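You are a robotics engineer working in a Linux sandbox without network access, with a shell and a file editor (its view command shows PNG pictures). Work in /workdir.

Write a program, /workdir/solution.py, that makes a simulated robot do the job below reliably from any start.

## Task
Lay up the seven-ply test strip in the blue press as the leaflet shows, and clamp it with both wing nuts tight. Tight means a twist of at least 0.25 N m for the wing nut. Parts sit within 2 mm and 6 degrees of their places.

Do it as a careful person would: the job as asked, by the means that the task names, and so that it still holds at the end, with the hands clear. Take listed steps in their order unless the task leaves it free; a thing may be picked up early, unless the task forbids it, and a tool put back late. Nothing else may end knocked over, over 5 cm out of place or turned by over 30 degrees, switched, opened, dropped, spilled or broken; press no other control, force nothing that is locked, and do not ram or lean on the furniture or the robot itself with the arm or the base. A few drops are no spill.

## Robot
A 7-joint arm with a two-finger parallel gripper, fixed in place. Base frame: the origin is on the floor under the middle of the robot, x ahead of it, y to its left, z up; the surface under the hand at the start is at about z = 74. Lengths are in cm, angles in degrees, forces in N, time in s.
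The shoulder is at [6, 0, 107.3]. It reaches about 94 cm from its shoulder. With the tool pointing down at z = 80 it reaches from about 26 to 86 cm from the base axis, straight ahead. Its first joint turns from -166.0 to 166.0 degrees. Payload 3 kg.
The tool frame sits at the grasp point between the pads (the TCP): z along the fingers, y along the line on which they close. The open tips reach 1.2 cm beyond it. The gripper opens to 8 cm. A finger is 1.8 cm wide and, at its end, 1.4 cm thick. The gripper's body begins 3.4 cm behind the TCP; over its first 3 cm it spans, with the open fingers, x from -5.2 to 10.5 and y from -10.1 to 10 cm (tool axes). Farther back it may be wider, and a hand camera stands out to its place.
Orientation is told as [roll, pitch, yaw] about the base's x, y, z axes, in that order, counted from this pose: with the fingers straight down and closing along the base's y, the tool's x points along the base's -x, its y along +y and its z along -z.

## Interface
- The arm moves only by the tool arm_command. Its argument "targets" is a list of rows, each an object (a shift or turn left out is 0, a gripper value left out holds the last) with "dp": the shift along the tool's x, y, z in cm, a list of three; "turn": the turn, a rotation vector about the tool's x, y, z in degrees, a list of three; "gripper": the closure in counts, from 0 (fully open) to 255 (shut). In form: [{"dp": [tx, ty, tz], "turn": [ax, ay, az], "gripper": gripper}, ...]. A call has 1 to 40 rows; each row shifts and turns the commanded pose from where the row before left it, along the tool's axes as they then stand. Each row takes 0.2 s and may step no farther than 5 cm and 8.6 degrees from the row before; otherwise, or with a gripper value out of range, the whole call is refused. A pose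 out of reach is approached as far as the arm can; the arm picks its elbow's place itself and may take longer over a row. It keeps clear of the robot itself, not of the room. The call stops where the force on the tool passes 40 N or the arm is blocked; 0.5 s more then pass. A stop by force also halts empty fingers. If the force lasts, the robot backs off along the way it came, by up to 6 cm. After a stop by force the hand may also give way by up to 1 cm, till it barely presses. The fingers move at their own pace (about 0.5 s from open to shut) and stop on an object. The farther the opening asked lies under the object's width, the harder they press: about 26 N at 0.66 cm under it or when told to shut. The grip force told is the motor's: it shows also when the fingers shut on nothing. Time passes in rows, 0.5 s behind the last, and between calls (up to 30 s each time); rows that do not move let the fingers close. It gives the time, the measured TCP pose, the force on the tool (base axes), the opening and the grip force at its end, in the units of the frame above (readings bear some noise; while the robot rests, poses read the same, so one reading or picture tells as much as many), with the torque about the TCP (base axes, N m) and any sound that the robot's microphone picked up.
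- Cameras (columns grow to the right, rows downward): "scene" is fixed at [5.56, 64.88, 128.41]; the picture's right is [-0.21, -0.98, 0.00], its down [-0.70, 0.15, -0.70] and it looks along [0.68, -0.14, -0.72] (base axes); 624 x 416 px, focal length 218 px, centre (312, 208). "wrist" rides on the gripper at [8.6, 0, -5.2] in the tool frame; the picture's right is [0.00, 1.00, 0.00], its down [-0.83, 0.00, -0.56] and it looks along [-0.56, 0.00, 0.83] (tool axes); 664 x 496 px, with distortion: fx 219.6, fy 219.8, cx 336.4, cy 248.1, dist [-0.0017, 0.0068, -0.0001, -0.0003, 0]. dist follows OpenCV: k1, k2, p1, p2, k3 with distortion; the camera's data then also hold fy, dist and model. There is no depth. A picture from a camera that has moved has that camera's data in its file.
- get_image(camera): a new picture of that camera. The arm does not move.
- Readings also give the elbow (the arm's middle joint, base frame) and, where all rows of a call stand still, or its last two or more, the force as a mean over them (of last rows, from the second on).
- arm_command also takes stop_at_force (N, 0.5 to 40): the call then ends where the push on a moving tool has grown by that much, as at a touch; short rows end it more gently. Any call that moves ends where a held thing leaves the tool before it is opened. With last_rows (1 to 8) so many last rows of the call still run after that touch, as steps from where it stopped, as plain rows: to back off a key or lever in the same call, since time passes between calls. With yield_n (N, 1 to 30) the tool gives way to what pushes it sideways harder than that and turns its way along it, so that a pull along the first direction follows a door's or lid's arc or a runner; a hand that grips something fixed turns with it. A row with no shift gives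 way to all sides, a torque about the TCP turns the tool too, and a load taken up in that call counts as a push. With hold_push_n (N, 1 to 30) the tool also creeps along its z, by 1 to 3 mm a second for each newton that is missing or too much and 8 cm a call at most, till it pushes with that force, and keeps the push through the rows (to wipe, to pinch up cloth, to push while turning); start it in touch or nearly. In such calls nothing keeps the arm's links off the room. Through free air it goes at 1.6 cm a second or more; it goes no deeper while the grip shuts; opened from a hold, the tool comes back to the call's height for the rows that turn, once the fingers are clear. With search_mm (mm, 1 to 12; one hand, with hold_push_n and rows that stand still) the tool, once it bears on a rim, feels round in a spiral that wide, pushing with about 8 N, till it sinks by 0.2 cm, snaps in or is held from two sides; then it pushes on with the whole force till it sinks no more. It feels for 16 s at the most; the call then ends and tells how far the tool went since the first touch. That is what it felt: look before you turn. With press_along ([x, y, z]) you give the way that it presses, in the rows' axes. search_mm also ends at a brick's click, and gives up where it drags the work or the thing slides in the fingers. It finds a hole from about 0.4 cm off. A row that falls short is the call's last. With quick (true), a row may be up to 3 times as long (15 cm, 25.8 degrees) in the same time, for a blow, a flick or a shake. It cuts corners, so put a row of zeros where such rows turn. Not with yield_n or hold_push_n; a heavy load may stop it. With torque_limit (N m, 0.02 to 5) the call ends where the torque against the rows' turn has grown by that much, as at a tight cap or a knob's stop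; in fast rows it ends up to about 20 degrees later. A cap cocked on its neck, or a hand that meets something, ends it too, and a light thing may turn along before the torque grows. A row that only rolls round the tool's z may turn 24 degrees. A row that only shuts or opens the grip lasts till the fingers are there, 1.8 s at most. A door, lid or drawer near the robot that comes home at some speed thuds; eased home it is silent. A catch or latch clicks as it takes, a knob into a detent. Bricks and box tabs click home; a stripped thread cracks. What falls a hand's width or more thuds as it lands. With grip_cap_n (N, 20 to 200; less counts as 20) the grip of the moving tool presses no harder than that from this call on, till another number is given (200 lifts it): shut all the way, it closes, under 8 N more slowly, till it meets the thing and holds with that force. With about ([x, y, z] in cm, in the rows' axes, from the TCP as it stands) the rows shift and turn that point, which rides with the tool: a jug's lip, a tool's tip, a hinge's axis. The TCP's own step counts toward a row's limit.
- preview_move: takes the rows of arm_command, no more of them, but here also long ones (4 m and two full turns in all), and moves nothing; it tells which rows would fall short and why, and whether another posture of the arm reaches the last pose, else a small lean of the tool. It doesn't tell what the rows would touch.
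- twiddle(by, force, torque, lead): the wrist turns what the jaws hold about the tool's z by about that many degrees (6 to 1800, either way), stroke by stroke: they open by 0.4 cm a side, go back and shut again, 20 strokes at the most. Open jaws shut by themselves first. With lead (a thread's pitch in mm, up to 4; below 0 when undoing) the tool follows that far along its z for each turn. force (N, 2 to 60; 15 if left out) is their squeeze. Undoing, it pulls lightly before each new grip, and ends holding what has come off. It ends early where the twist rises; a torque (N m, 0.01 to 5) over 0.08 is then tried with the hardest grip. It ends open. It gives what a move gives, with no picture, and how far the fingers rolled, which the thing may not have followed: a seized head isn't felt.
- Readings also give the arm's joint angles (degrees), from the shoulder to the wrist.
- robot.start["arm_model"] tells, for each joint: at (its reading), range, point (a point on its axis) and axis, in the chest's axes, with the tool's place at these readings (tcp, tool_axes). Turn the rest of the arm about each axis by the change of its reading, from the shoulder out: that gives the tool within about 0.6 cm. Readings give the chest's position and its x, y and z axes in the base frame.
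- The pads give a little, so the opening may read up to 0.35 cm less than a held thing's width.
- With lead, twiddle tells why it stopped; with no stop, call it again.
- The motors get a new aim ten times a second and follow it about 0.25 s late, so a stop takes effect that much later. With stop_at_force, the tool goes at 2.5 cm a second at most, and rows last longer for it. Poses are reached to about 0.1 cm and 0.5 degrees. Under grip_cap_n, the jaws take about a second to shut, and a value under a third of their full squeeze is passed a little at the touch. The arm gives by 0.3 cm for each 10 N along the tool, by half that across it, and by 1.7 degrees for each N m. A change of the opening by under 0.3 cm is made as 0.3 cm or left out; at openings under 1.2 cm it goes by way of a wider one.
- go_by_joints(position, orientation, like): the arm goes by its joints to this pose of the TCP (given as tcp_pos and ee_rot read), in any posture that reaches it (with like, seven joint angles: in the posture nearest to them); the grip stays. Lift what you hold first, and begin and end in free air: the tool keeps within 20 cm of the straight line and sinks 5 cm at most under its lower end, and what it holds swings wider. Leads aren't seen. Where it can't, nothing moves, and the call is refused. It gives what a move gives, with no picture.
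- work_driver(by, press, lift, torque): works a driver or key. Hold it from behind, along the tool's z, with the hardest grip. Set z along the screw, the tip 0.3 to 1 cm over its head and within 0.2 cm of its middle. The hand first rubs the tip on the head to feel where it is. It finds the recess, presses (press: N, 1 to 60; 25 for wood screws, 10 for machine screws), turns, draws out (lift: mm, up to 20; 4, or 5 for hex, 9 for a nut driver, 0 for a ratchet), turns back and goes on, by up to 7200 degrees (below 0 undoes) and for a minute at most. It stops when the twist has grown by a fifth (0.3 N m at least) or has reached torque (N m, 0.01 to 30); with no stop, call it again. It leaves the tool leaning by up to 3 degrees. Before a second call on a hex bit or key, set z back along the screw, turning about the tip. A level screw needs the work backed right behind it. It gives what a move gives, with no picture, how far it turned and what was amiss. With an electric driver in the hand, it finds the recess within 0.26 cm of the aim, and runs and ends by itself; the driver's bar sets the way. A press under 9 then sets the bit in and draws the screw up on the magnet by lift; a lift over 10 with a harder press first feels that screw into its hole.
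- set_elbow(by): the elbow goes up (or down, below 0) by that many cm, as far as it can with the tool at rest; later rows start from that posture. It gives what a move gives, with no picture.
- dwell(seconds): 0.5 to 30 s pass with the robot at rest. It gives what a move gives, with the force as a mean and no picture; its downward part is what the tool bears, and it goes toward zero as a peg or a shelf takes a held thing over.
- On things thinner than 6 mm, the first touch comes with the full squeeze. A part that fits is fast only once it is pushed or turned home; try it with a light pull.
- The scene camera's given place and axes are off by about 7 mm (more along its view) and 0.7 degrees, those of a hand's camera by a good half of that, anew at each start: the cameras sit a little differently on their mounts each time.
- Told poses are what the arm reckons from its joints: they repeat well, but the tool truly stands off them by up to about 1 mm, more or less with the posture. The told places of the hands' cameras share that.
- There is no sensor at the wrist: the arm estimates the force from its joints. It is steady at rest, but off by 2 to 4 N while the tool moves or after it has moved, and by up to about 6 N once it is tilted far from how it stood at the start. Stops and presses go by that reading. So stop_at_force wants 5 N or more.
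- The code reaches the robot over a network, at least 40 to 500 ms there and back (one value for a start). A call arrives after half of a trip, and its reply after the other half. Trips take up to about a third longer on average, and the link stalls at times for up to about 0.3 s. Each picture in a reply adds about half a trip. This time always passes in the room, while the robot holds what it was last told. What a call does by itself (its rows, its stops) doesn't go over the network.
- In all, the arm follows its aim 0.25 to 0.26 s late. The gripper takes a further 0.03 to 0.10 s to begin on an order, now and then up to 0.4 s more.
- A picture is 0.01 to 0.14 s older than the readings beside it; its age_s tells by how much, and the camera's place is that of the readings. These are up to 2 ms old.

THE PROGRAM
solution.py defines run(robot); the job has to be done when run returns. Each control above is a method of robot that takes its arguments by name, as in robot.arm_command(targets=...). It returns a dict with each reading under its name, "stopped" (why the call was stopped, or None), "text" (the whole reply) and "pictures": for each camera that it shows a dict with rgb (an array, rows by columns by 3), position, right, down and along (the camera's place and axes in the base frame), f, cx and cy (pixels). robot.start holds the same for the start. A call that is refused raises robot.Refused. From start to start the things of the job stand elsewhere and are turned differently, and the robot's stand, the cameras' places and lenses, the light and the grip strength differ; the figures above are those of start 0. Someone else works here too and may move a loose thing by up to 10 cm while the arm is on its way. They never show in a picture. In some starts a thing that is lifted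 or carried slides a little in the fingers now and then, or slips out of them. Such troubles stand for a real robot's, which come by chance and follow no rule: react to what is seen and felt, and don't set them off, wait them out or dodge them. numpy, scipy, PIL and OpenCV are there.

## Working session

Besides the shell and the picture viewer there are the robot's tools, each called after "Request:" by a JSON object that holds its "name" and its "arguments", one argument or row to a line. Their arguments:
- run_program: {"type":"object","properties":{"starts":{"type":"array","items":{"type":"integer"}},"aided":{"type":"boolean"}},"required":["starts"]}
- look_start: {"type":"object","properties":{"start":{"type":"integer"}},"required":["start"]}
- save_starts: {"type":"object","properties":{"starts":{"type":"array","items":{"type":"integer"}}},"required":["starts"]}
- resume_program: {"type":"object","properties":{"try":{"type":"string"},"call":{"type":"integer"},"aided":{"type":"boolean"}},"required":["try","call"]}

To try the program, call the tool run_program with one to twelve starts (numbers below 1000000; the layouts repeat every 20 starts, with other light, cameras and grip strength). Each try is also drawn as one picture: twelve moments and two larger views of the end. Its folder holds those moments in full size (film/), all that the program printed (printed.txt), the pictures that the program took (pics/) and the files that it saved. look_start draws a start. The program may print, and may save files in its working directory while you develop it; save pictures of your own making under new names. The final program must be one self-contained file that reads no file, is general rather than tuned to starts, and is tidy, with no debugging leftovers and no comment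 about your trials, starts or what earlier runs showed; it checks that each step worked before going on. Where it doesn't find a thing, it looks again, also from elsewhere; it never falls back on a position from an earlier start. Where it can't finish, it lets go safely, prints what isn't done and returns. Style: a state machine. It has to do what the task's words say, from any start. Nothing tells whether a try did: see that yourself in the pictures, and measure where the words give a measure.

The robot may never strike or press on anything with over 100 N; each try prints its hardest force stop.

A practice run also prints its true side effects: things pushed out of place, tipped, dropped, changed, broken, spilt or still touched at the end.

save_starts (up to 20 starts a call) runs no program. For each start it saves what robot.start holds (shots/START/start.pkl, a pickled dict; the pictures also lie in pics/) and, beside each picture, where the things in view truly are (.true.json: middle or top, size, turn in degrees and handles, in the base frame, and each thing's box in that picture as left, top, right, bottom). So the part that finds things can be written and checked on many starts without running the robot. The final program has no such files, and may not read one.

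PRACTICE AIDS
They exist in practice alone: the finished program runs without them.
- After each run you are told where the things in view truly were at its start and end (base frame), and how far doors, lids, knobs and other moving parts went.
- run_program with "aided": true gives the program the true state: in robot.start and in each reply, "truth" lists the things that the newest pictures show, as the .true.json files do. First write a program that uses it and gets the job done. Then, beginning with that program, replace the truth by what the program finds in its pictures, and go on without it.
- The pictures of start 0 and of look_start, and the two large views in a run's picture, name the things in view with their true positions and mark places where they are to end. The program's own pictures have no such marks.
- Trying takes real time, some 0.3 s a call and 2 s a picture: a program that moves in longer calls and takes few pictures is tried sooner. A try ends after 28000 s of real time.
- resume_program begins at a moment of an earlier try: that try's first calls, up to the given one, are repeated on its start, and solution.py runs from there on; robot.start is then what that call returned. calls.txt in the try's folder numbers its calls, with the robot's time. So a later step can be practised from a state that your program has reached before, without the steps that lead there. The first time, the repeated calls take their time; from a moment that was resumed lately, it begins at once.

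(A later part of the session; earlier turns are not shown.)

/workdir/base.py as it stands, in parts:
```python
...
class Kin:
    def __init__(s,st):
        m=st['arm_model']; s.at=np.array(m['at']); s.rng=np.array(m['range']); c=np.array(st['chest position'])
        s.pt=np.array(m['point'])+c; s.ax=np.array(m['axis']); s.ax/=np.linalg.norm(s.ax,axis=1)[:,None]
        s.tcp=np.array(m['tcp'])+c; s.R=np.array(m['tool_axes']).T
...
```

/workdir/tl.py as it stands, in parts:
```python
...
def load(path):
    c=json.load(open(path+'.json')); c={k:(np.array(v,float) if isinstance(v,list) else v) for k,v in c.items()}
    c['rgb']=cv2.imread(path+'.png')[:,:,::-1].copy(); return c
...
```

View /workdir/v/m.png

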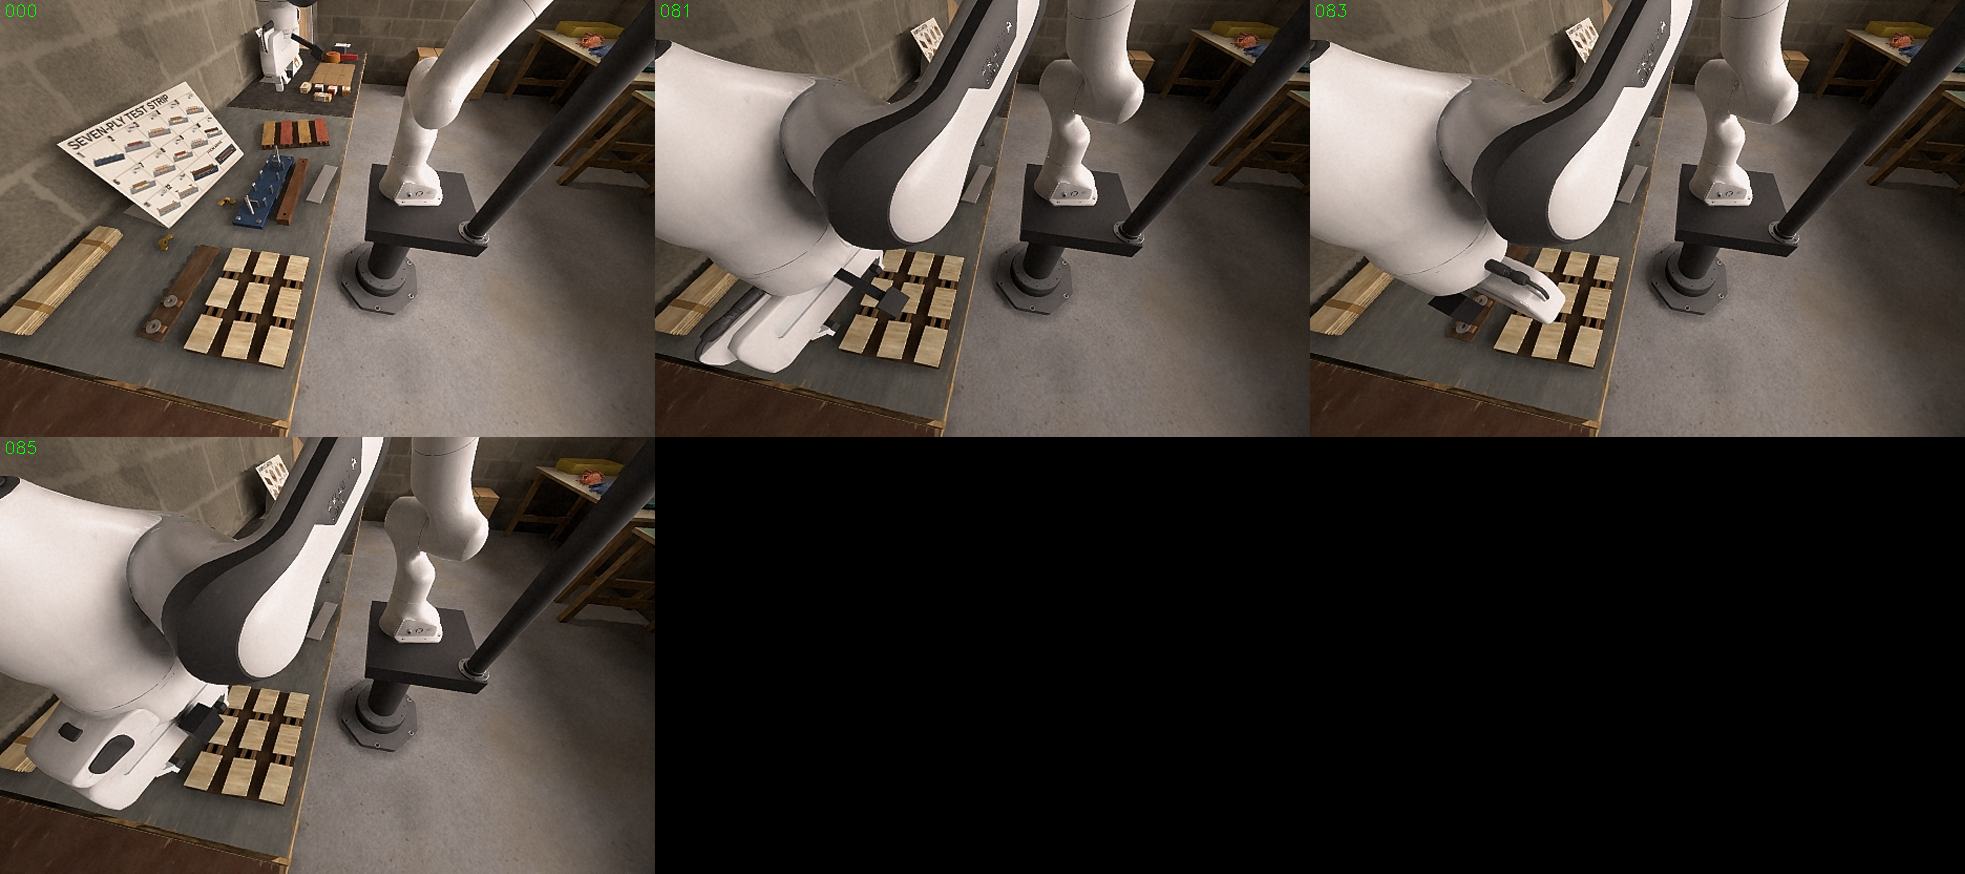

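```bash
mkdir -p /workdir/src; cd /workdir; cat > src/a_head.py <<'E'
"""Lay up a seven-ply test strip in the press and clamp it with two wing nuts.

Lengths are in cm, angles in degrees, and poses are 4 x 4 matrices in the base frame.
"""
from collections import namedtuple
from itertools import product

import cv2
import numpy as np
from scipy.spatial.transform import Rotation

# ---------------------------------------------------------------- the things of the job

TABLE = 74.0

# size: length, width, thickness.  top: usual height of the top face over the bench.
# tint and spread: log brightness, log red/green and log green/blue against the bench.
Kind = namedtuple('Kind', 'name count size top tint spread')
PRESS = Kind('press', 1, (36.9, 9.9, 1.8), 1.8, (-0.5, -0.45, -0.52), (1.2, 0.3, 0.3))
FACE = Kind('face veneer', 2, (21.0, 5.2, 0.3), 2.1, (-0.4, 0.58, 0.25), (0.9, 0.16, 0.16))
CORE = Kind('core veneer', 2, (21.0, 5.2, 0.3), 2.1, (0.15, 0.24, 0.48), (0.7, 0.11, 0.16))
BAND = Kind('crossband', 9, (7.0, 5.2, 0.4), 2.2, (0.6, 0.08, 0.19), (0.55, 0.11, 0.14))
PLATE = Kind('pressure plate', 1, (21.0, 5.2, 1.0), 1.0, (0.55, 0.0, -0.03), (0.8, 0.09, 0.11))
BEAM = Kind('clamp beam', 1, (32.0, 4.0, 3.0), 3.0, (-0.4, 0.38, 0.33), (0.8, 0.11, 0.15))
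BOARD = Kind('nut board', 1, (24.0, 6.0, 0.8), 0.8, (-0.55, 0.28, 0.26), (0.8, 0.14, 0.18))
WASHER = Kind('washer', 2, (2.8, 2.8, 0.4), 2.0, (0.2, 0.01, -0.01), (0.9, 0.11, 0.14))
NUT = Kind('wing nut', 2, (5.4, 2.0, 2.6), 1.0, (0.0, 0.28, 1.0), (1.3, 0.22, 0.42))
LEAFLET = Kind('leaflet', 1, (42.0, 29.0, 0.3), 0.0, (0.65, 0.04, 0.06), (0.45, 0.1, 0.13))
BLOCKS = (PRESS, FACE, CORE, BAND, PLATE, BEAM, BOARD)

STUD_X, STUD_TOP, GUIDE_TOP = 13.8, 7.3, 3.2
WASHER_HOLE = 0.53
HUB_RADIUS, HUB_HEIGHT, WING_THICKNESS = 1.0, 1.2, 0.4
WING = ((0.9, 0.25), (2.6, 1.25), (2.7, 2.2), (2.35, 2.6), (1.75, 2.55), (0.85, 1.25))
LEAFLET_SLOPE = 62.0

# ---------------------------------------------------------------- geometry

DOWN = np.diag([-1.0, 1.0, -1.0, 1.0])
inv = np.linalg.inv
norm = np.linalg.norm


def shift(x=0.0, y=0.0, z=0.0):
    pose = np.eye(4)
    pose[:3, 3] = x, y, z
    return pose


def turn(x=0.0, y=0.0, z=0.0):
    """The rotation by a rotation vector."""
    pose = np.eye(4)
    pose[:3, :3] = cv2.Rodrigues(np.radians([x, y, z]))[0]
    return pose


def tool_turn(roll=0.0, pitch=0.0, yaw=0.0):
    """The tool's axes for an orientation as the robot tells it."""
    return turn(z=yaw) @ turn(y=pitch) @ turn(x=roll) @ DOWN


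def twist_of(pose):
    return np.r_[pose[:3, 3], Rotation.from_matrix(pose[:3, :3]).as_rotvec(degrees=True)]


def pose_of(twist):
    return shift(*twist[:3]) @ turn(*twist[3:])


def apply(pose, points):
    return np.asarray(points, float) @ pose[:3, :3].T + pose[:3, 3]


def heading(vector):
    return np.degrees(np.arctan2(vector[1], vector[0]))


def tilt(pose):
    return np.degrees(np.arccos(np.clip(pose[2, 2], -1, 1)))


def apart(pose, other):
    """The level distance between two poses."""
    return norm(pose[:2, 3] - other[:2, 3])


def circle(count):
    angles = np.arange(count) * 2 * np.pi / count
    return np.c_[np.cos(angles), np.sin(angles), np.zeros(count)]


class Thing:
    """A nut's origin is the middle of its seat; that of all others the middle of the top face."""

    def __init__(self, kind, pose, score=0.0):
        self.kind, self.pose, self.score = kind, pose, score

    def rim(self):
        """Points round the top face, their outward normals, and the side that each lies on."""
        length, width, _ = self.kind.size
        if self.kind is WASHER:
            normals = circle(40)
            return normals * length / 2, normals, np.arange(40) // 10
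        points, normals, sides = [], [], []
        for side, normal in enumerate(circle(4)):
            out, half = (width / 2, length / 2) if side % 2 else (length / 2, width / 2)
            for along in np.linspace(0.3 - half, half - 0.3, int(min(half * 6, 40))):
                points.append(normal * out + np.array([-normal[1], normal[0], 0]) * along)
                normals.append(normal)
                sides.append(side)
        return np.array(points), np.array(normals), np.array(sides)


E
cat > src/b_vision.py <<'E'
# ---------------------------------------------------------------- seeing

ON_BENCH = np.array([1.0, 1.0, 0.03, 0.1, 0.1, 5.0])
ANYHOW = np.array([1.0, 1.0, 0.4, 3.0, 2.0, 5.0])
MOUNT = np.array([0.25, 0.25, 0.25, 0.3, 0.3, 0.3])


def finger_corners(opening, side):
    """The pad and the shank of one finger, in the tool frame."""
    pad = [(x, y, z) for x in (-0.9, 0.9) for y, z in ((0, 1.2), (1.4, 1.2), (0, -0.9), (1.6, -0.9))]
    shank = [(x, y, z) for x in (-1.05, 1.05) for y, z in ((0.1, -0.7), (1.6, -0.7), (0.3, -3.5), (3.0, -3.5))]
    return [(np.array(part) + (0, opening / 2, 0)) * (1, side, 1) for part in (pad, shank)]


class Eye:
    """What is learnt about the wrist camera: its true seat on the mount and its colour cast."""

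    def __init__(self):
        self.seat = np.eye(4)
        self.grey = np.array([np.log(105), 0.05, 0.1])

    def balance(self, views):
        """Take the commonest dull colour on the bench as grey."""
        spots = np.vstack([circle(180) * radius + (0, 0, TABLE) for radius in range(50, 86, 2)])
        tints = np.vstack([view.sample(view.logs, view.project(spots))[view.sees(spots)] for view in views])
        grey = self.grey
        for width in (2, 1.5, 1, 1, 1):
            weights = np.exp(-0.5 * (((tints - grey) / (0.25, 0.04, 0.05) / width) ** 2).sum(1))
            grey = weights @ tints / weights.sum()
        self.grey[1:] = grey[1:]

    def likeness(self, logs, kind):
        distance = ((logs - (self.grey + kind.tint).astype(np.float32)) / np.float32(kind.spread)) ** 2
        return 1 / (1 + distance.sum(-1) ** 3)


class View:
    """One picture of the wrist camera, with the hand's own outline masked out."""

    def __init__(self, eye, shot, tool, opening):
        self.eye, self.tool = eye, tool
        self.lens = shot['f'], shot.get('fy', shot['f']), shot['cx'] - 0.5, shot['cy'] - 0.5
        self.distortion = shot.get('dist', np.zeros(5))
        self.told = shift(*shot['position'])
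        axes = np.array([shot['right'], shot['down'], shot['along']], float).T
        self.told[:3, :3] = Rotation.from_matrix(axes).as_matrix()
        self.rgb = cv2.GaussianBlur(np.asarray(shot['rgb'], np.float32), (0, 0), 0.6)
        red, green, blue = np.moveaxis(np.log(self.rgb + 4), 2, 0)
        self.logs = np.dstack([green, red - green, green - blue])
        self.logs[self.rgb[..., 1] > 245, 1:] = eye.grey[1:]
        hidden = np.zeros(green.shape, np.uint8)
        hidden[int(0.86 * len(hidden)):] = 1
        for part in finger_corners(opening, 1) + finger_corners(opening, -1):
            cv2.fillConvexPoly(hidden, cv2.convexHull(self.project(apply(tool, part)).astype(np.int32)), 1)
        self.clear = 1 - cv2.dilate(hidden, np.ones((15, 15), np.uint8)).astype(np.float32)
        self.clear[:3] = self.clear[:, :3] = self.clear[:, -3:] = 0

    @property
    def pose(self):
        return self.told @ self.eye.seat

    def project(self, points):
        pose = self.pose
        local = (points - pose[:3, 3]) @ pose[:3, :3]
        x, y = np.moveaxis(local[..., :2] / np.maximum(local[..., 2:], 0.01), -1, 0)
        k1, k2, p1, p2 = self.distortion[:4]
        square = np.minimum(x * x + y * y, 5)
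        gain = 1 + k1 * square + k2 * square * square
        fx, fy, cx, cy = self.lens
        far = square >= 5
        return np.stack([cx + fx * (x * gain + ~far * 2 * p1 * x * y + p2 * (square + 2 * x * x * ~far)),
                         cy + fy * (y * gain + ~far * 2 * p2 * x * y + p1 * (square + 2 * y * y * ~far))], -1)

    @staticmethod
    def sample(image, pixels, how=cv2.INTER_LINEAR):
        grid = np.clip(pixels, -50, 2000).astype(np.float32).reshape(len(pixels), -1, 2)
        return cv2.remap(image, grid, None, how).reshape(pixels.shape[:-1] + image.shape[2:])

    def sees(self, points):
        return self.sample(self.clear, self.project(points)) > 0.99

    def plan(self, middle, span, step, height):
        """The picture redrawn as a plan of one level: tints, visibility and each cell's place."""
        line = np.arange(-round(span / step), round(span / step) + 1) * step
        places = np.dstack(np.meshgrid(middle[0] + line, middle[1] + line) + (np.full((len(line),) * 2, height),))
        pixels = self.project(places)
        return self.sample(self.logs, pixels), self.sample(self.clear, pixels) > 0.99, places

    def edges(self, thing, reach):
        """Search across the thing's outline: model points, image normals, offsets and sides."""
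        rim, normals, sides = thing.rim()
        camera = apply(inv(thing.pose), self.pose[:3, 3])
        foot = rim - (0, 0, thing.kind.size[2])
        facing = ((camera - rim) * normals).sum(1)
        wall = facing * thing.kind.size[2] * self.lens[0] / ((camera - rim) ** 2).sum(1)
        usable = (wall < 0.7) | ((wall > reach + 2.5) & (thing.kind is not PRESS))
        usable &= norm(camera - rim, axis=1) < 60
        rim, foot, normals, sides = rim[usable], foot[usable], normals[usable], sides[usable]
        if not len(rim):
            return None
        pixels = self.project(apply(thing.pose, rim))
        along = self.project(apply(thing.pose, rim + 0.02 * np.cross((0, 0, 1), normals))) - pixels
        along /= norm(along, axis=1, keepdims=True) + 1e-9
        across = along[:, ::-1] * (1, -1)
        across *= np.sign(((self.project(apply(thing.pose, rim + 0.02 * normals)) - pixels) * across).sum(1))[:, None]
        steps = np.arange(-reach - 1, reach + 1.01, 0.5)
        lines = pixels[:, None] + across[:, None] * steps[:, None]
        visible = self.sample(self.clear, lines).min(1) > 0.99
        profile = sum(self.sample(self.rgb, lines + k * along[:, None], cv2.INTER_CUBIC) for k in (-1, 0, 1)) / 3
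        slope = norm(profile[:, 2:] - profile[:, :-2], axis=2)
        before, peak, after = slope[:, :-2], slope[:, 1:-1], slope[:, 2:]
        inside = self.eye.likeness(self.sample(self.logs, lines[:, 2:-2] - 2.5 * across[:, None]), thing.kind)
        merit = (peak >= before) * (peak >= after) * (peak > 4) * np.sqrt(peak) * inside
        merit = merit * np.exp(-0.5 * (steps[2:-2] / reach) ** 2)
        best = np.arange(len(rim)), merit.argmax(1)
        bend = np.minimum(before[best] - 2 * peak[best] + after[best], -1e-6)
        offsets = steps[2:-2][best[1]] + np.clip(0.25 * (before[best] - after[best]) / bend, -0.5, 0.5)
        offsets[merit[best] < 0.25] = 99
        return rim[visible], across[visible], offsets[visible], sides[visible]


def refine(things, views, freedom, reaches=(8, 6, 4, 3, 2, 2), calibrate=False):
    """Fit the things' outlines to the pictures; a score is the share of outline that is confirmed."""
    eye = views[0].eye
    starts = [thing.pose for thing in things] + [np.eye(4)]
    stiffness = np.r_[np.tile(freedom, len(things)), MOUNT] ** -2.0
    for reach in reaches:
        slopes, offsets, owners = [np.zeros((0, len(stiffness)))], [[]], [np.zeros((0, 2))]
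        for view, (k, thing) in product(views, enumerate(things)):
            found = view.edges(thing, reach)
            if found is None or not len(found[0]):
                continue
            rim, across, offset, sides = found
            points = apply(thing.pose, rim)
            pull = np.stack([((view.project(points + step) - view.project(points)) * across).sum(1) * 100
                             for step in np.eye(3) / 100], 1)
            slope = np.zeros((len(rim), len(stiffness)))
            own = pull @ thing.pose[:3, :3]
            slope[:, 6 * k:6 * k + 6] = np.c_[own, np.radians(np.cross(rim, own))]
            if calibrate:
                own = -pull @ view.pose[:3, :3]
                slope[:, -6:] = np.c_[own, np.radians(np.cross(apply(inv(view.pose), points), own))]
            slopes.append(slope)
            offsets.append(offset)
            owners.append(np.c_[np.full(len(rim), k), sides])
        slopes, offsets, owners = np.vstack(slopes), np.concatenate(offsets), np.vstack(owners)
        poses = [thing.pose for thing in things] + [eye.seat if calibrate else np.eye(4)]
        moved = np.concatenate([twist_of(inv(start) @ pose) for start, pose in zip(starts, poses)])
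        step = np.zeros(len(stiffness))
        for scale in (reach, reach / 2, reach / 3):
            weights = (offsets < 50) / (1 + ((offsets - slopes @ step) / scale) ** 2) ** 2
            step = np.linalg.solve(slopes.T @ (slopes * weights[:, None]) + np.diag(stiffness),
                                   slopes.T @ (weights * offsets) - moved * stiffness)
        for k, thing in enumerate(things):
            thing.pose = thing.pose @ pose_of(step[6 * k:6 * k + 6])
        if calibrate:
            eye.seat = eye.seat @ pose_of(step[-6:])
    confirmed = abs(offsets - slopes @ step) < 1.2
    for k, thing in enumerate(things):
        sides = [confirmed[(owners == (k, side)).all(1)] for side in range(4)]
        shares = [side.mean() for side in sides if len(side) >= 4]
        thing.score = float(np.mean(shares)) if len(shares) >= 3 else 0.0
        thing.dbg = [(len(s), round(float(s.mean()), 2) if len(s) else 0) for s in sides]  #D


def slid(image, x, y):
    """The image read at an offset of whole cells."""
    return cv2.warpAffine(image, np.float32([[1, 0, -round(x)], [0, 1, -round(y)]]), image.shape[::-1],
                          flags=cv2.INTER_NEAREST)


def contrast(one, other):
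    return np.minimum(cv2.transform(cv2.absdiff(one, other), np.float32([[3.0, 3.0, 3.0]])), 1)


def peaks(scores, least, gap):
    """The cells where the score is highest within the gap, best first."""
    rows, columns = np.nonzero((scores > least) & (scores >= cv2.dilate(scores, np.ones((gap, gap), np.uint8))))
    return sorted(zip(rows, columns), key=lambda cell: -scores[cell])[:14]


def spot_blocks(view, kinds, middle, span):
    """Rough poses of rectangular things, by their colour and their four sides."""
    step, level = 0.25, TABLE + 2.0
    logs, seen, places = view.plan(middle, span, step, level)
    camera, size = view.pose[:3, 3], seen.shape
    likeness = {kind: np.where(seen, view.eye.likeness(logs, kind), np.float32(0.5)) for kind in kinds}
    best = {kind: (np.zeros(size, np.float32), np.zeros(size)) for kind in kinds}
    scales = {kind: (camera[2] - level) / (camera[2] - TABLE - kind.top) for kind in kinds}
    for angle in range(0, 180, 3):
        spin = cv2.getRotationMatrix2D(((size[0] - 1) / 2,) * 2, angle, 1)
        tints = cv2.warpAffine(logs, spin, size)
        known = cv2.erode(cv2.warpAffine(seen.astype(np.uint8), spin, size), np.ones((5, 5), np.uint8)) > 0
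        steps = [np.where(known, contrast(np.roll(tints, 2, axis), np.roll(tints, -1, axis)), np.float32(0.35))
                 for axis in (0, 1)]
        for kind in kinds:
            length, width = np.array(kind.size[:2]) * scales[kind] / step
            box = int(length / 2 - 1) * 2 + 1, int(width / 2 - 1) * 2 + 1
            long_side, end = cv2.blur(steps[0], (box[0], 1)), cv2.blur(steps[1], (1, box[1]))
            sides = [slid(long_side, 0, 0.5 + width / 2), slid(long_side, 0, 0.5 - width / 2),
                     slid(end, 0.5 + length / 2, 0), slid(end, 0.5 - length / 2, 0)]
            score = cv2.blur(cv2.warpAffine(likeness[kind], spin, size), box)
            score *= sum(sides) / 8 + np.minimum.reduce(sides) / 2
            score = cv2.warpAffine(score, spin, size, flags=cv2.INTER_LINEAR | cv2.WARP_INVERSE_MAP)
            best[kind][1][score > best[kind][0]] = angle
            np.maximum(best[kind][0], score, out=best[kind][0])
    return [Thing(kind, shift(*(camera + (places[cell] - camera) / scales[kind])) @ turn(z=angles[cell]), scores[cell])
            for kind, (scores, angles) in best.items() for cell in peaks(scores, 0.33, 25)]


def spot_washers(view, middle, span, top=WASHER.top):
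    """Rough poses of washers: grey rings that stand out from their ground and their hole."""
    step = 0.125
    logs, seen, places = view.plan(middle, span, step, TABLE + top)

    def ring(image, radius):
        return [np.roll(image, tuple(np.round(way[:2] * radius / step).astype(int)), (0, 1)) for way in circle(12)]

    face = ring(logs, 1.0)
    mean = sum(face) / len(face)
    scores = sum(ring(view.eye.likeness(logs, WASHER) * seen, 1.0)) / len(face)
    scores *= sum(contrast(mean, ground) for ground in ring(logs, 1.8)) / len(face)
    scores *= contrast(mean, cv2.blur(logs, (3, 3))) * (1 - sum(contrast(mean, part) for part in face) / len(face))
    return [Thing(WASHER, shift(*places[cell]), scores[cell]) for cell in peaks(scores, 0.15, 25)]


def spot_nuts(view, middle, span):
    """Rough places of wing nuts: patches of brass of about their size."""
    logs, seen, places = view.plan(middle, span, 0.25, TABLE + NUT.top)
    brass = view.eye.likeness(logs, NUT) * seen
    scores = cv2.GaussianBlur(brass, (0, 0), 6) - cv2.GaussianBlur(brass, (0, 0), 16)
    return [Thing(NUT, shift(*places[cell]), scores[cell]) for cell in peaks(scores, 0.07, 17)]


def spot_leaflet(views, press):
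    """The leaflet's foot: a long step from bench to paper behind the press."""
    half = LEAFLET.size[0] / 2
    foot = np.c_[np.linspace(1 - half, half - 1, 12), np.zeros((12, 2))]
    lean = np.radians(LEAFLET_SLOPE)
    rise = np.array([0, -np.cos(lean), np.sin(lean)])
    ends = np.array([(side * (half - 0.6), 0, 0) + rise * up for side in (-1, 1) for up in (2, 5, 8)])
    paper = np.vstack([foot + 0.7 * rise, ends])
    beyond = np.vstack([foot + (0, 0.7, 0), ends + np.sign(ends * (1, 0, 0)) * 1.4])
    places = np.array(list(product(np.arange(-22, 22.1), np.arange(-36, -6, 0.5), [-PRESS.top])))
    best = Thing(LEAFLET, None)
    maps = [view.eye.likeness(view.logs, LEAFLET) * view.clear for view in views]
    for angle in range(-24, 25, 2):
        inner, outer = (apply(press.pose, places[:, None] + apply(turn(z=angle), spots)) for spots in (paper, beyond))
        steps = [view.sample(like, view.project(inner)) * view.sample(view.clear - like, view.project(outer))
                 for view, like in zip(views, maps)]
        scores = np.max(steps, 0).mean(1)
        if scores.max() > best.score:
            best = Thing(LEAFLET, press.pose @ shift(*places[scores.argmax()]) @ turn(z=angle), scores.max())
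    return best


E
cat > dv.py <<'E'
import glob,json,pickle,sys,time,numpy as np,cv2
np.set_printoptions(precision=2,suppress=True,linewidth=170)
for _f in sorted(glob.glob('/workdir/src/[a-y]_*.py')): exec(compile(open(_f).read(),_f,'exec'))
def shot(path):
    c=json.load(open(path+'.json')); c['rgb']=cv2.imread(path+'.png')[:,:,::-1].copy(); return c
def oldview(eye,path,op=8.0):
    c=shot(path); T=shift(*c['position']); T[:3,:3]=np.array([c['right'],c['down'],c['along']]).T
    M=shift(8.63,0,-5.13); a=np.radians(34.2); M[:3,:3]=np.array([[0,1,0],[-np.cos(a),0,-np.sin(a)],[-np.sin(a),0,np.cos(a)]]).T
    return View(eye,c,T@inv(M),op)
def grid(ims,cols,name='v/m.png'):
    h=max(i.shape[0] for i in ims);w=max(i.shape[1] for i in ims)
    ims=[np.pad(i,((0,h-i.shape[0]+2),(0,w-i.shape[1]+2),(0,0))) for i in ims]
    while len(ims)%cols: ims.append(ims[0]*0)
    cv2.imwrite(name,np.vstack([np.hstack(ims[k:k+cols]) for k in range(0,len(ims),cols)]))
def draw(v,things,sc=1,crop=None,mask=True):
    im=v.rgb[:,:,::-1]*((0.6+0.4*v.clear[...,None]) if mask else 1); im=cv2.resize(np.clip(im,0,255).astype(np.uint8),None,fx=sc,fy=sc,interpolation=cv2.INTER_CUBIC)
    for t in things:
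        if t.kind is NUT and 'nut_solids' in globals():
            for s in nut_solids():
                cv2.polylines(im,[cv2.convexHull(np.round(((v.project(apply(t.pose,s))+.5)*sc-.5)*16).astype(np.int32))],True,(0,255,0),1,cv2.LINE_AA,4)
            continue
        P=t.rim()[0] if t.kind is not LEAFLET else np.c_[np.linspace(-21,21,40),np.zeros((40,2))]
        for p in (v.project(apply(t.pose,P))+.5)*sc-.5:
            if abs(p).max()<5000: cv2.circle(im,(int(round(p[0])),int(round(p[1]))),0 if sc<2 else 1,(0,255,0),-1)
    if crop: im=im[int(crop[1]*sc):int(crop[3]*sc),int(crop[0]*sc):int(crop[2]*sc)]
    return im
E
cat > t1.py <<'E'
from dv import *
for s in map(int,sys.argv[1:]):
    eye=Eye(); r=glob.glob('runs/00[56]_start%d'%s)[0]; Vs=[oldview(eye,p[:-4]) for p in sorted(glob.glob(r+'/pics/*wrist.png'))]
    eye.balance(Vs); t0=time.time(); C=[]
    for v in Vs:
        m=v.tool[:2,3]; C+=spot_blocks(v,BLOCKS,m,38)+spot_washers(v,m,38)+spot_nuts(v,m,38)
    K=[]
    for c in sorted(C,key=lambda c:-c.score):
        if all(k.kind is not c.kind or apart(k.pose,c.pose)>(4 if c.kind.size[0]<10 else 5) for k in K): K.append(c)
    print(s,'t %.1f'%(time.time()-t0),eye.grey[1:])
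    for kd in BLOCKS+(WASHER,NUT):
        L=[k for k in K if k.kind is kd][:kd.count+2]; out=[]
        for k in L:
            s0=k.score
            if kd is not NUT: refine([k],Vs,ON_BENCH*[1,1,10,1,1,1])
            out.append('%.2f/%.2f'%(s0,k.score))
        print('   ',kd.name[:5],' '.join(out[max(0,kd.count-3):kd.count]),'||',' '.join(out[kd.count:]),end='')
    print()
    P=[k for k in K if k.kind is PRESS][0]
    if (P.pose[:2,1]@P.pose[:2,3])>0: P.pose=P.pose@turn(z=180)
    t0=time.time(); lf=spot_leaflet(Vs,P); print('    leaflet',lf.score,twist_of(inv(P.pose)@lf.pose),time.time()-t0)
grid([draw(v,K+[lf]) for v in Vs],3)
E
python t1.py 0 9 5
```

```text
0 t 12.3 [0.04 0.08]
    press 0.38/0.79 ||     face  1.00/0.96 0.90/0.96 || 0.49/0.35    core  0.99/1.00 0.44/1.00 ||     cross 0.97/0.90 0.95/1.00 0.90/1.00 ||     press 1.00/0.99 || 0.51/0.52 0.48/0.49    clamp 0.97/0.99 || 0.43/0.35    nut b 0.46/0.64 || 0.43/0.43 0.43/0.28    washe 0.94/1.00 0.92/1.00 || 0.51/0.00 0.45/0.34    wing  0.24/0.24 0.22/0.22 || 0.14/0.14 0.14/0.14
    leaflet 0.8571465 [ -9.  -20.5  -1.8  -0.    0.    2. ] 1.1385297775268555
9 t 11.0 [0.04 0.04]
    press 0.40/0.81 ||     face  0.99/0.92 0.47/0.95 ||     core  0.88/0.97 0.37/0.85 ||     cross 0.99/0.88 0.99/0.77 0.99/0.95 ||     press 0.96/0.89 || 0.47/0.57 0.47/0.62    clamp 0.94/0.83 || 0.42/0.32    nut b 0.76/0.86 || 0.44/0.59 0.36/0.00    washe 0.96/1.00 0.94/1.00 || 0.45/0.35 0.44/0.69    wing  0.28/0.28 0.25/0.25 || 0.13/0.13 0.12/0.12
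    leaflet 0.96765244 [  2.  -17.   -1.8  -0.   -0.    2. ] 1.1099698543548584
5 t 10.4 [0.06 0.1 ]
    press 0.50/0.77 || 0.34/0.39 0.34/0.39    face  1.00/0.79 0.99/0.76 ||     core  0.99/0.79 0.98/0.85 ||     cross 0.99/1.00 0.99/0.97 0.99/1.00 ||     press 0.99/0.92 || 0.62/0.31 0.49/0.49    clamp 0.95/0.70 || 0.34/0.29    nut b 0.74/0.77 || 0.45/0.00 0.43/0.71    washe 0.93/1.00 0.91/0.98 || 0.57/0.00 0.43/0.72    wing  0.30/0.30 0.25/0.25 || 0.12/0.12 0.11/0.11
    leaflet 0.95443165 [  3.  -21.   -1.8   0.   -0.  -10. ] 1.0495080947875977
```

View /workdir/v/m.png

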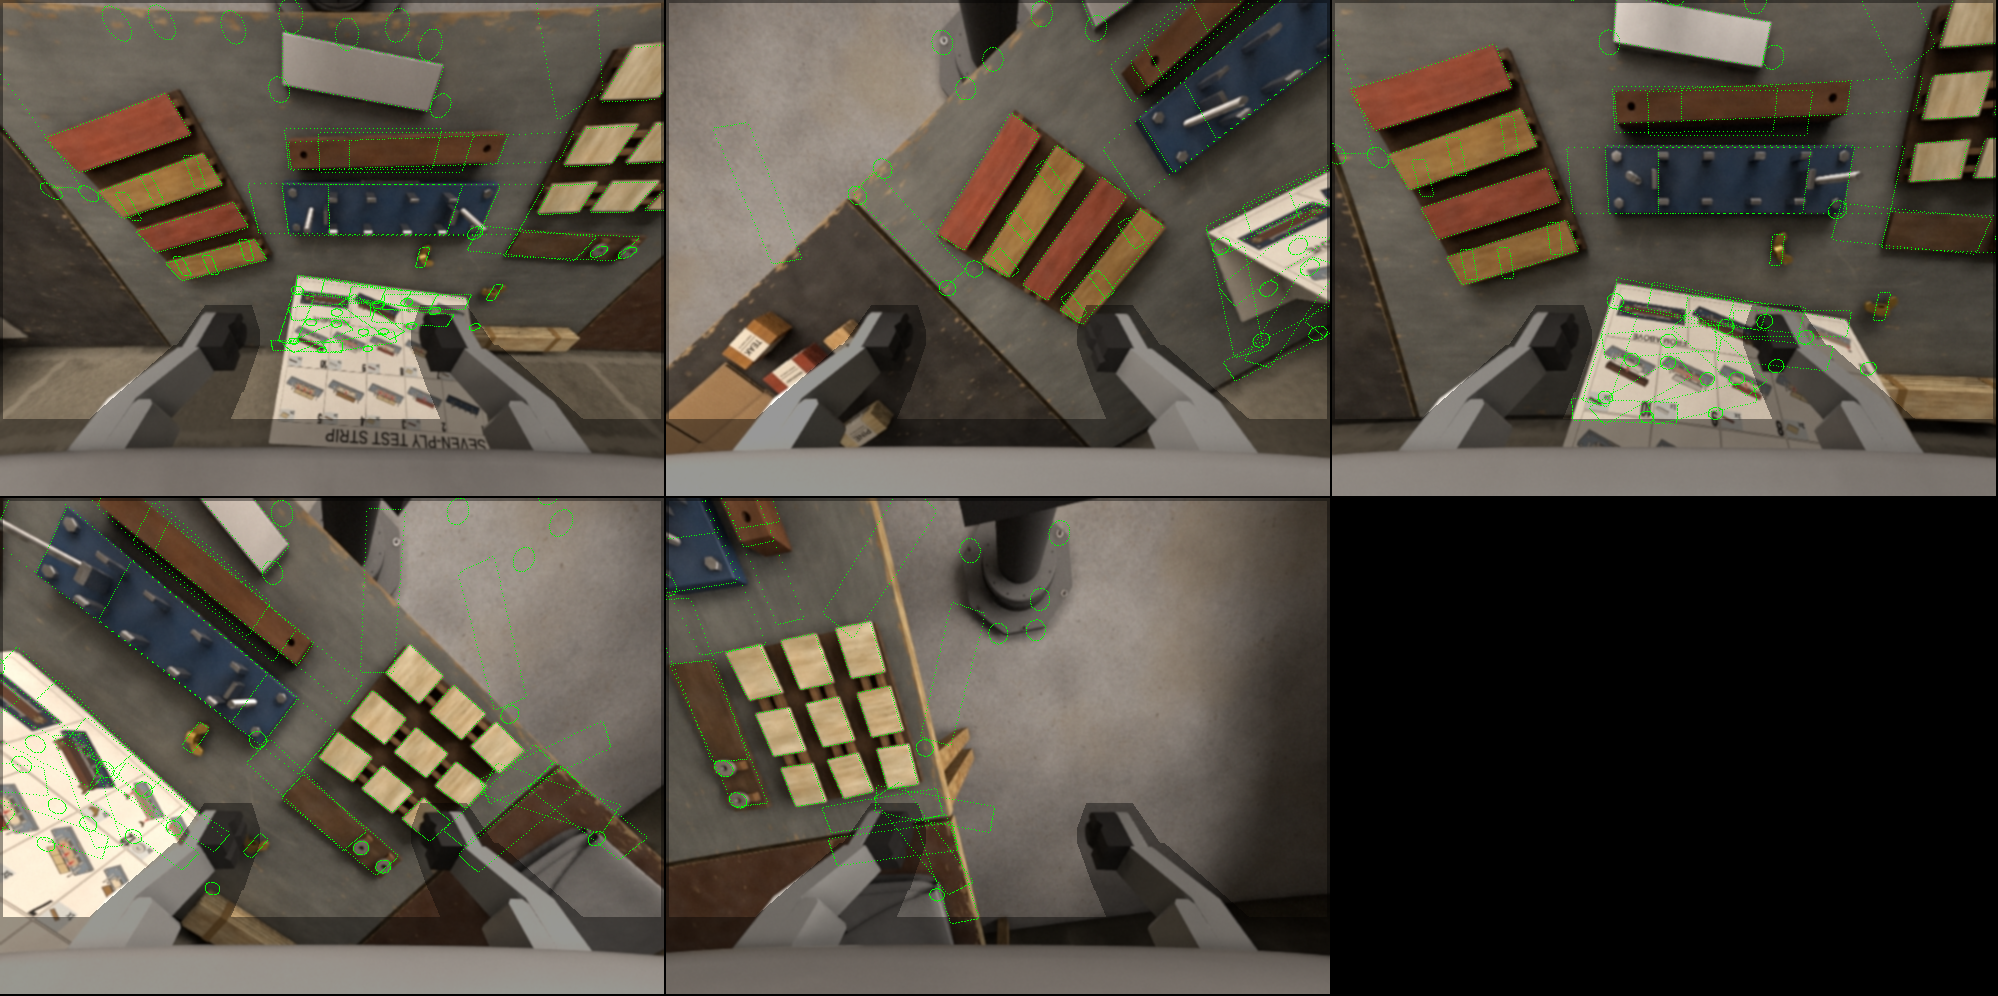

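```bash
cd /workdir; cat >> src/b_vision.py <<'E'
def nut_solids():
    """The hub and the two wings as convex point sets in the nut's frame."""
    ring = circle(16) * HUB_RADIUS
    wing = np.array([(x, y * WING_THICKNESS / 2, z) for x, z in WING for y in (-1, 1)])
    return np.vstack([ring, ring + (0, 0, HUB_HEIGHT)]), wing, wing * (-1, 1, 1)


class NutFit:
    """Matches the silhouette of a wing nut with the brass seen round a place."""

    def __init__(self, views, place):
        self.solids = nut_solids()
        self.patches = []
        for view in views:
            radius = 4.3 * view.lens[0] / norm(view.pose[:3, 3] - place)
            grid = circle(4)[0, :2] * 0 + np.array(list(product(np.linspace(-radius, radius, 49), repeat=2)))
            pixels = grid[norm(grid, axis=1) < radius] + view.project(place)
            pixels = pixels[view.sample(view.clear, pixels) > 0.99]
            if len(pixels) > 900:
                brass = view.sample(self.brass(view), pixels)
                self.patches.append((view, pixels, brass, max(radius / 24, 1.6)))

    @staticmethod
    def brass(view):
        tint = view.logs - view.eye.grey
        return np.clip((tint[..., 2] - 0.5 * np.maximum(tint[..., 1] - 0.25, 0) - 0.3) / 0.36, 0, 1).astype(np.float32)

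    def drawn(self, pose):
        for view, pixels, brass, blur in self.patches:
            outside = np.inf
            for solid in self.solids:
                hull = cv2.convexHull(view.project(apply(pose, solid)).astype(np.float32))[:, 0]
                normals = (np.roll(hull, -1, 0) - hull)[:, ::-1] * (1, -1)
                normals /= norm(normals, axis=1, keepdims=True) + 1e-9
                outside = np.minimum(outside, (normals @ pixels.T - (normals * hull).sum(1)[:, None]).max(0))
            yield np.clip(0.5 - outside / (2 * blur), 0, 1), brass

    def misfit(self, pose):
        return np.concatenate([model - brass for model, brass in self.drawn(pose)])

    def improve(self, start, freedom, rounds=8):
        """The nut near the start that fits best; its score is the overlap of model and brass."""
        pose, stiffness = start, np.asarray(freedom, float) ** -2.0
        nudges = np.array([0.03, 0.03, 0.03, 1.0, 1.0, 1.0])
        for _ in range(rounds):
            misfit = self.misfit(pose)
            slopes = np.stack([self.misfit(pose @ pose_of(nudge)) - misfit for nudge in np.diag(nudges)], 1) / nudges
            step = np.linalg.solve(slopes.T @ slopes + np.diag(stiffness),
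                                   -slopes.T @ misfit - stiffness * twist_of(inv(start) @ pose))
            pose = pose @ pose_of(step)
        model, brass = np.hstack(list(self.drawn(pose)))
        return Thing(NUT, pose, np.minimum(model, brass).sum() / (np.maximum(model, brass).sum() + 1e-6))


def fit_nut(views, place):
    """The pose of a wing nut that lies or stands near the place."""
    fit = NutFit(views, place)
    if not fit.patches:
        return Thing(NUT, shift(*place))
    starts = [shift(*place) @ turn(z=yaw) @ turn(x=lying) @ shift(z=-1.25)
              for yaw in range(0, 360, 20) for lying in (0, 90) if lying or yaw < 180]
    starts.sort(key=lambda start: norm(fit.misfit(start)))
    rough = max((fit.improve(start, (1, 0.3, 1, 5, 10, 5), 4) for start in starts[:4]), key=lambda nut: nut.score)
    return fit.improve(rough.pose, (1, 1, 1, 10, 10, 15))


E
sed -i 's/grid = circle(4)\[0, :2\] \* 0 + np.array/grid = np.array/' src/b_vision.py
cat > t2.py <<'E'
from dv import *
from scipy.optimize import least_squares
import dv
OB=[(FACE,41.6,-32.9,-74),(CORE,49.4,-30.4,-72),(CORE,65.1,-25.7,-73),(FACE,57.2,-27.8,-73),(PLATE,34,3,-98),(BEAM,43.3,8.5,-88),(PRESS,53.43,9.09,90.1)]+[(BAND,x,y,a) for x,y,a in ((33.8,57.6,-91),(34.1,48.4,-89),(34.3,39.2,-90),(42.1,57.8,-86),(42.4,48.6,-88),(42.6,39.4,-88),(50.4,58,-91),(50.7,48.8,-90),(50.9,39.6,-87))]
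def setup(s):
    eye=Eye(); ps=sorted(glob.glob('runs/004_start%s/pics/*wrist.png'%s)); Vs=[oldview(eye,p[:-4]) for p in ps]; eye.balance(Vs[:1]+Vs[9:12])
    T=[Thing(k,shift(x,y,74+k.top)@turn(z=a)) for k,x,y,a in OB]; t0=time.time()
    refine(T,Vs,ON_BENCH,calibrate=True); print(s,twist_of(eye.seat),time.time()-t0,[round(t.score,2) for t in T],twist_of(T[6].pose))
    return eye,{int(p[-13:-10]):v for p,v in zip(ps,Vs)},T
if __name__=='__main__':
  F=[]
  for s in (5,25,45):
    eye,VV,T=setup(s); Vs=list(VV.values()); P=T[6]
    X=np.vstack([v.sample(v.logs,v.project(Q))[v.sees(Q)] for v in Vs[:14] for Q in [apply(P.pose,[(x,y,0) for x in (-6.5,0,6.5) for y in (-4.4,-1,1,4.4)])]])-eye.grey
    print('press',np.percentile(X,[5,25,50,75,95],axis=0).T)
    t0=time.time(); n=fit_nut([VV[i] for i in (55,57,60,62)],np.array([64.5,18.8,75])); print('nut',n.score,n.pose[:3].T,time.time()-t0)
    F.append((NutFit([VV[i] for i in (55,57,60,62,27)],n.pose[:3,3]+n.pose[:3,2]),n))
  grid([draw(VV[i],[n],6,np.r_[c-40,c+40]) for i in (55,57,60,62) for c in [VV[i].project(n.pose[:3,3]+n.pose[:3,2])]]+[cv2.cvtColor(cv2.resize((NutFit.brass(VV[i])*255).astype(np.uint8)[int(c[1])-40:int(c[1])+40,int(c[0])-40:int(c[0])+40],None,fx=6,fy=6),cv2.COLOR_GRAY2BGR) for i in (55,57,60,62) for c in [VV[i].project(n.pose[:3,3]+n.pose[:3,2])]],4)
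  def res(x):
    dv.HUB_RADIUS,dv.HUB_HEIGHT=x[:2]; dv.WING=x[2:14].reshape(6,2); r=[]
    for k,(f,n) in enumerate(F):
        f.solids=nut_solids(); r.append(f.misfit(n.pose@pose_of(x[14+6*k:20+6*k]*[1,1,1,30,30,30])))
    return np.r_[np.concatenate(r),(x-x0)*.5]
  x0=np.r_[1,1.2,np.ravel(WING),np.zeros(18)]+1e-3
  x=least_squares(lambda y:res(y-10),x0+10,diff_step=.002,max_nfev=15).x-10; print(x[:2],x[2:14].reshape(6,2),x[14:])
E
python t2.py
```

```text
5 [ 0.17  0.22  0.15 -0.3  -0.11 -0.21] 4.84581446647644 [0.99, 0.99, 0.89, 0.93, 1.0, 0.99, 0.77, 1.0, 1.0, 1.0, 1.0, 1.0, 0.96, 1.0, 0.99, 0.94] [53.43  9.08 75.71  0.02 -0.04 90.08]
press [[-0.67 -0.51 -0.46 -0.4  -0.31]
 [-0.33 -0.3  -0.26 -0.22 -0.15]
 [-0.38 -0.35 -0.33 -0.31 -0.26]]
nut 0.8809877145781159 [[-0.94 -0.34 -0.  ]
 [ 0.   -0.02  1.  ]
 [-0.34  0.94  0.02]
 [64.95 17.74 74.96]] 0.6178991794586182
25 [-0.17 -0.2  -0.18 -0.17  0.04 -0.  ] 4.157236576080322 [0.99, 0.98, 0.88, 0.95, 1.0, 0.97, 0.74, 1.0, 1.0, 1.0, 1.0, 1.0, 0.98, 0.95, 0.98, 0.97] [53.44  9.08 75.7   0.04 -0.02 90.09]
press [[-0.73 -0.59 -0.52 -0.44 -0.23]
 [-0.33 -0.29 -0.26 -0.2  -0.11]
 [-0.38 -0.35 -0.33 -0.29 -0.2 ]]Traceback (most recent call last):
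  File "/workdir/t2.py", line 16, in <module>
    t0=time.time(); n=fit_nut([VV[i] for i in (55,57,60,62)],np.array([64.5,18.8,75])); print('nut',n.score,n.pose[:3].T,time.time()-t0)
                               ~~^^^
KeyError: 57
```

View /workdir/v/m.png

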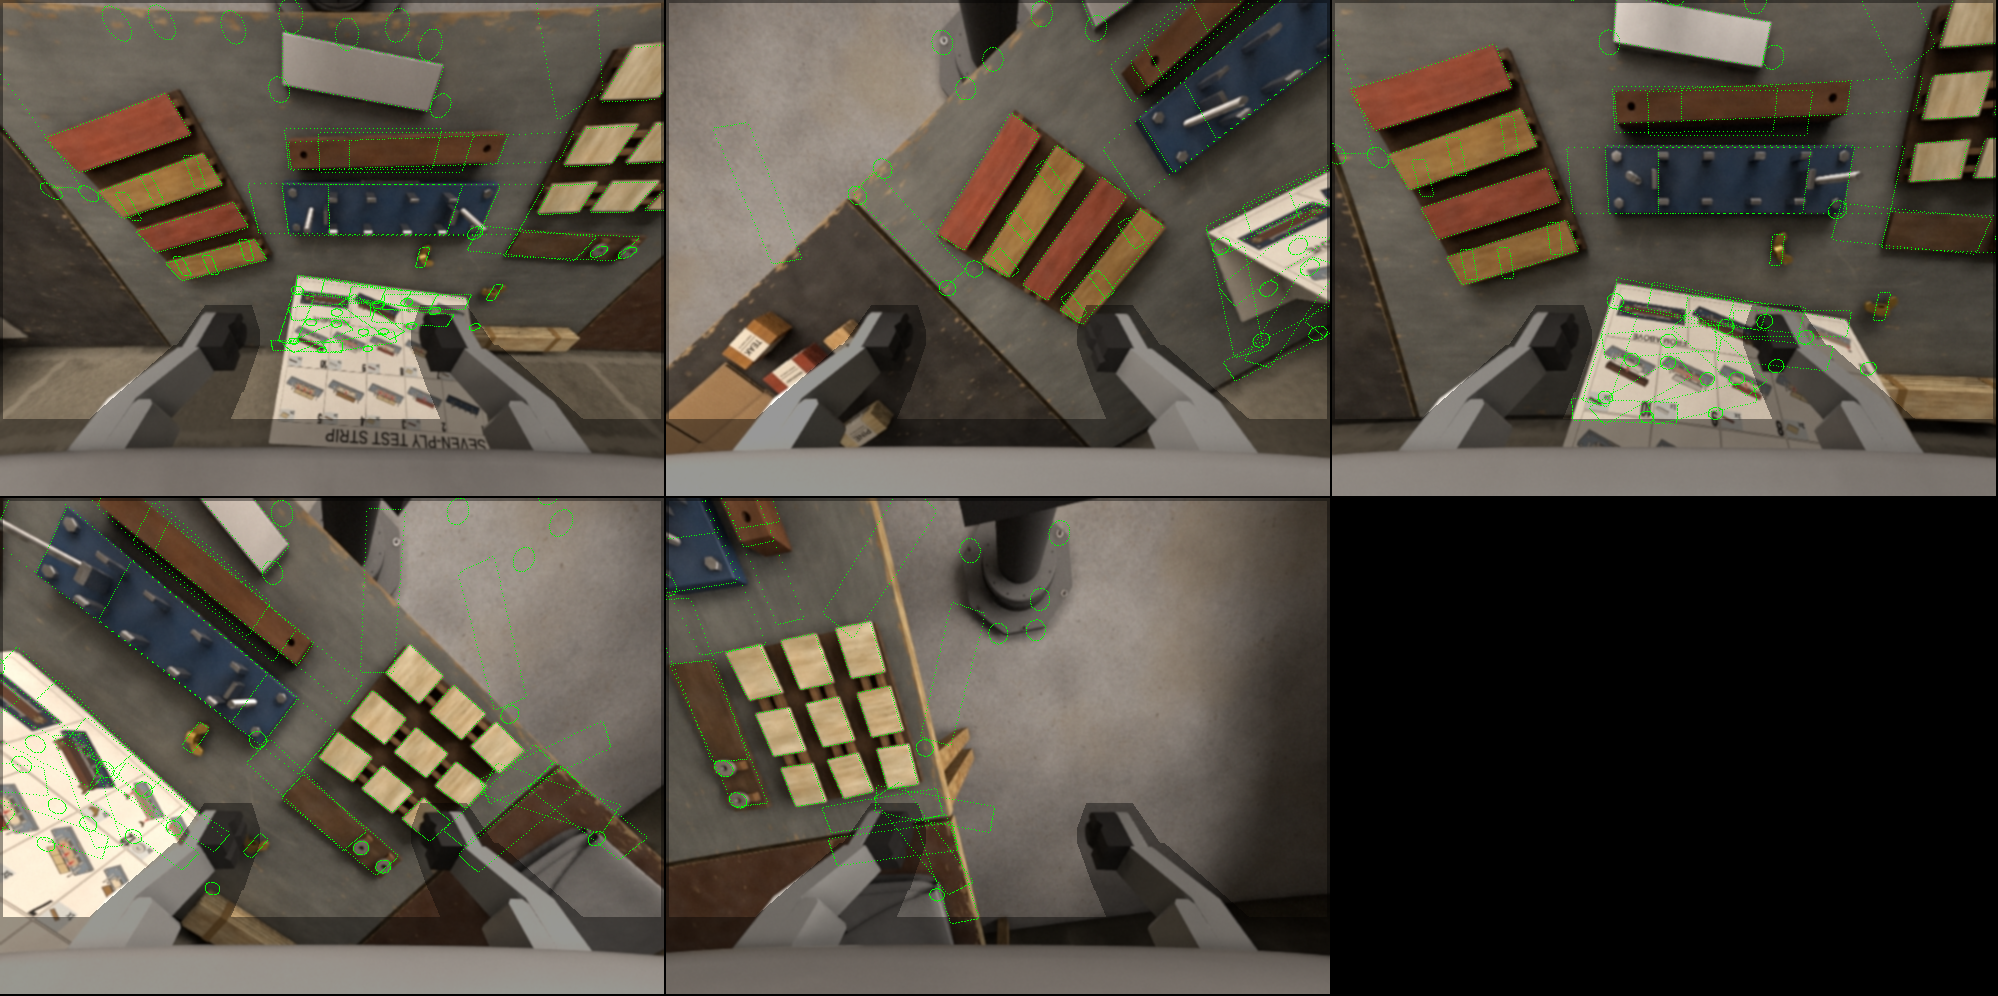

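```bash
cd /workdir; sed -i 's/(-0.5, -0.45, -0.52), (1.2, 0.3, 0.3)/(-0.5, -0.27, -0.34), (1.2, 0.24, 0.24)/' src/a_head.py
sed -i 's/return eye,{int(p\[-13:-10\]):v for p,v in zip(ps,Vs)},T/return eye,{int(p[-13:-10]):v for p,v in zip(sorted(glob.glob("runs\/004_start5\/pics\/*wrist.png")),Vs)},T/' t2.py; python t2.py
```

```text
5 [ 0.16  0.22  0.15 -0.3  -0.11 -0.21] 4.860740661621094 [0.99, 0.99, 0.89, 0.93, 1.0, 0.99, 0.88, 1.0, 1.0, 1.0, 1.0, 1.0, 0.96, 1.0, 0.99, 0.94] [53.43  9.07 75.72  0.05 -0.07 90.1 ]
press [[-0.67 -0.51 -0.46 -0.4  -0.3 ]
 [-0.33 -0.3  -0.26 -0.22 -0.15]
 [-0.38 -0.35 -0.33 -0.31 -0.26]]
nut 0.8811581171531742 [[-0.94 -0.34 -0.  ]
 [ 0.   -0.02  1.  ]
 [-0.34  0.94  0.02]
 [64.95 17.74 74.96]] 0.6925222873687744
25 [-0.17 -0.2  -0.18 -0.17  0.03 -0.  ] 4.832677125930786 [0.99, 0.98, 0.88, 0.95, 1.0, 0.97, 0.87, 1.0, 1.0, 1.0, 1.0, 1.0, 0.98, 0.96, 0.98, 0.97] [53.44  9.08 75.7   0.03 -0.03 90.09]
press [[-0.73 -0.59 -0.52 -0.44 -0.23]
 [-0.33 -0.29 -0.26 -0.2  -0.11]
 [-0.38 -0.35 -0.33 -0.29 -0.2 ]]
nut 0.8858927809568707 [[-0.94 -0.34  0.02]
 [ 0.    0.06  1.  ]
 [-0.34  0.94 -0.06]
 [64.96 17.75 75.02]] 0.9591479301452637
45 [-0.26  0.12 -0.2  -0.09 -0.06 -0.18] 5.07584547996521 [0.99, 0.98, 0.93, 0.93, 1.0, 0.99, 0.9, 1.0, 1.0, 1.0, 1.0, 1.0, 0.99, 1.0, 1.0, 1.0] [53.52  8.96 75.75 -0.01  0.04 90.  ]
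press [[-0.69 -0.55 -0.49 -0.37 -0.24]
 [-0.34 -0.3  -0.25 -0.2  -0.12]
 [-0.39 -0.36 -0.33 -0.3  -0.23]]
nut 0.8890309827394968 [[-0.94 -0.33  0.01]
 [-0.    0.04  1.  ]
 [-0.33  0.94 -0.04]
 [65.   17.57 75.06]] 0.668907642364502Traceback (most recent call last):
  File "/workdir/t2.py", line 18, in <module>
    grid([draw(VV[i],[n],6,np.r_[c-40,c+40]) for i in (55,57,60,62) for c in [VV[i].project(n.pose[:3,3]+n.pose[:3,2])]]+[cv2.cvtColor(cv2.resize((NutFit.brass(VV[i])*255).astype(np.uint8)[int(c[1])-40:int(c[1])+40,int(c[0])-40:int(c[0])+40],None,fx=6,fy=6),cv2.COLOR_GRAY2BGR) for i in (55,57,60,62) for c in [VV[i].project(n.pose[:3,3]+n.pose[:3,2])]],4)
          ~~~~^^^^^^^^^^^^^^^^^^^^^^^^^^^^^^
  File "/workdir/dv.py", line 25, in draw
    if crop: im=im[int(crop[1]*sc):int(crop[3]*sc),int(crop[0]*sc):int(crop[2]*sc)]
       ^^^^
ValueError: The truth value of an array with more than one element is ambiguous. Use a.any() or a.all()
```

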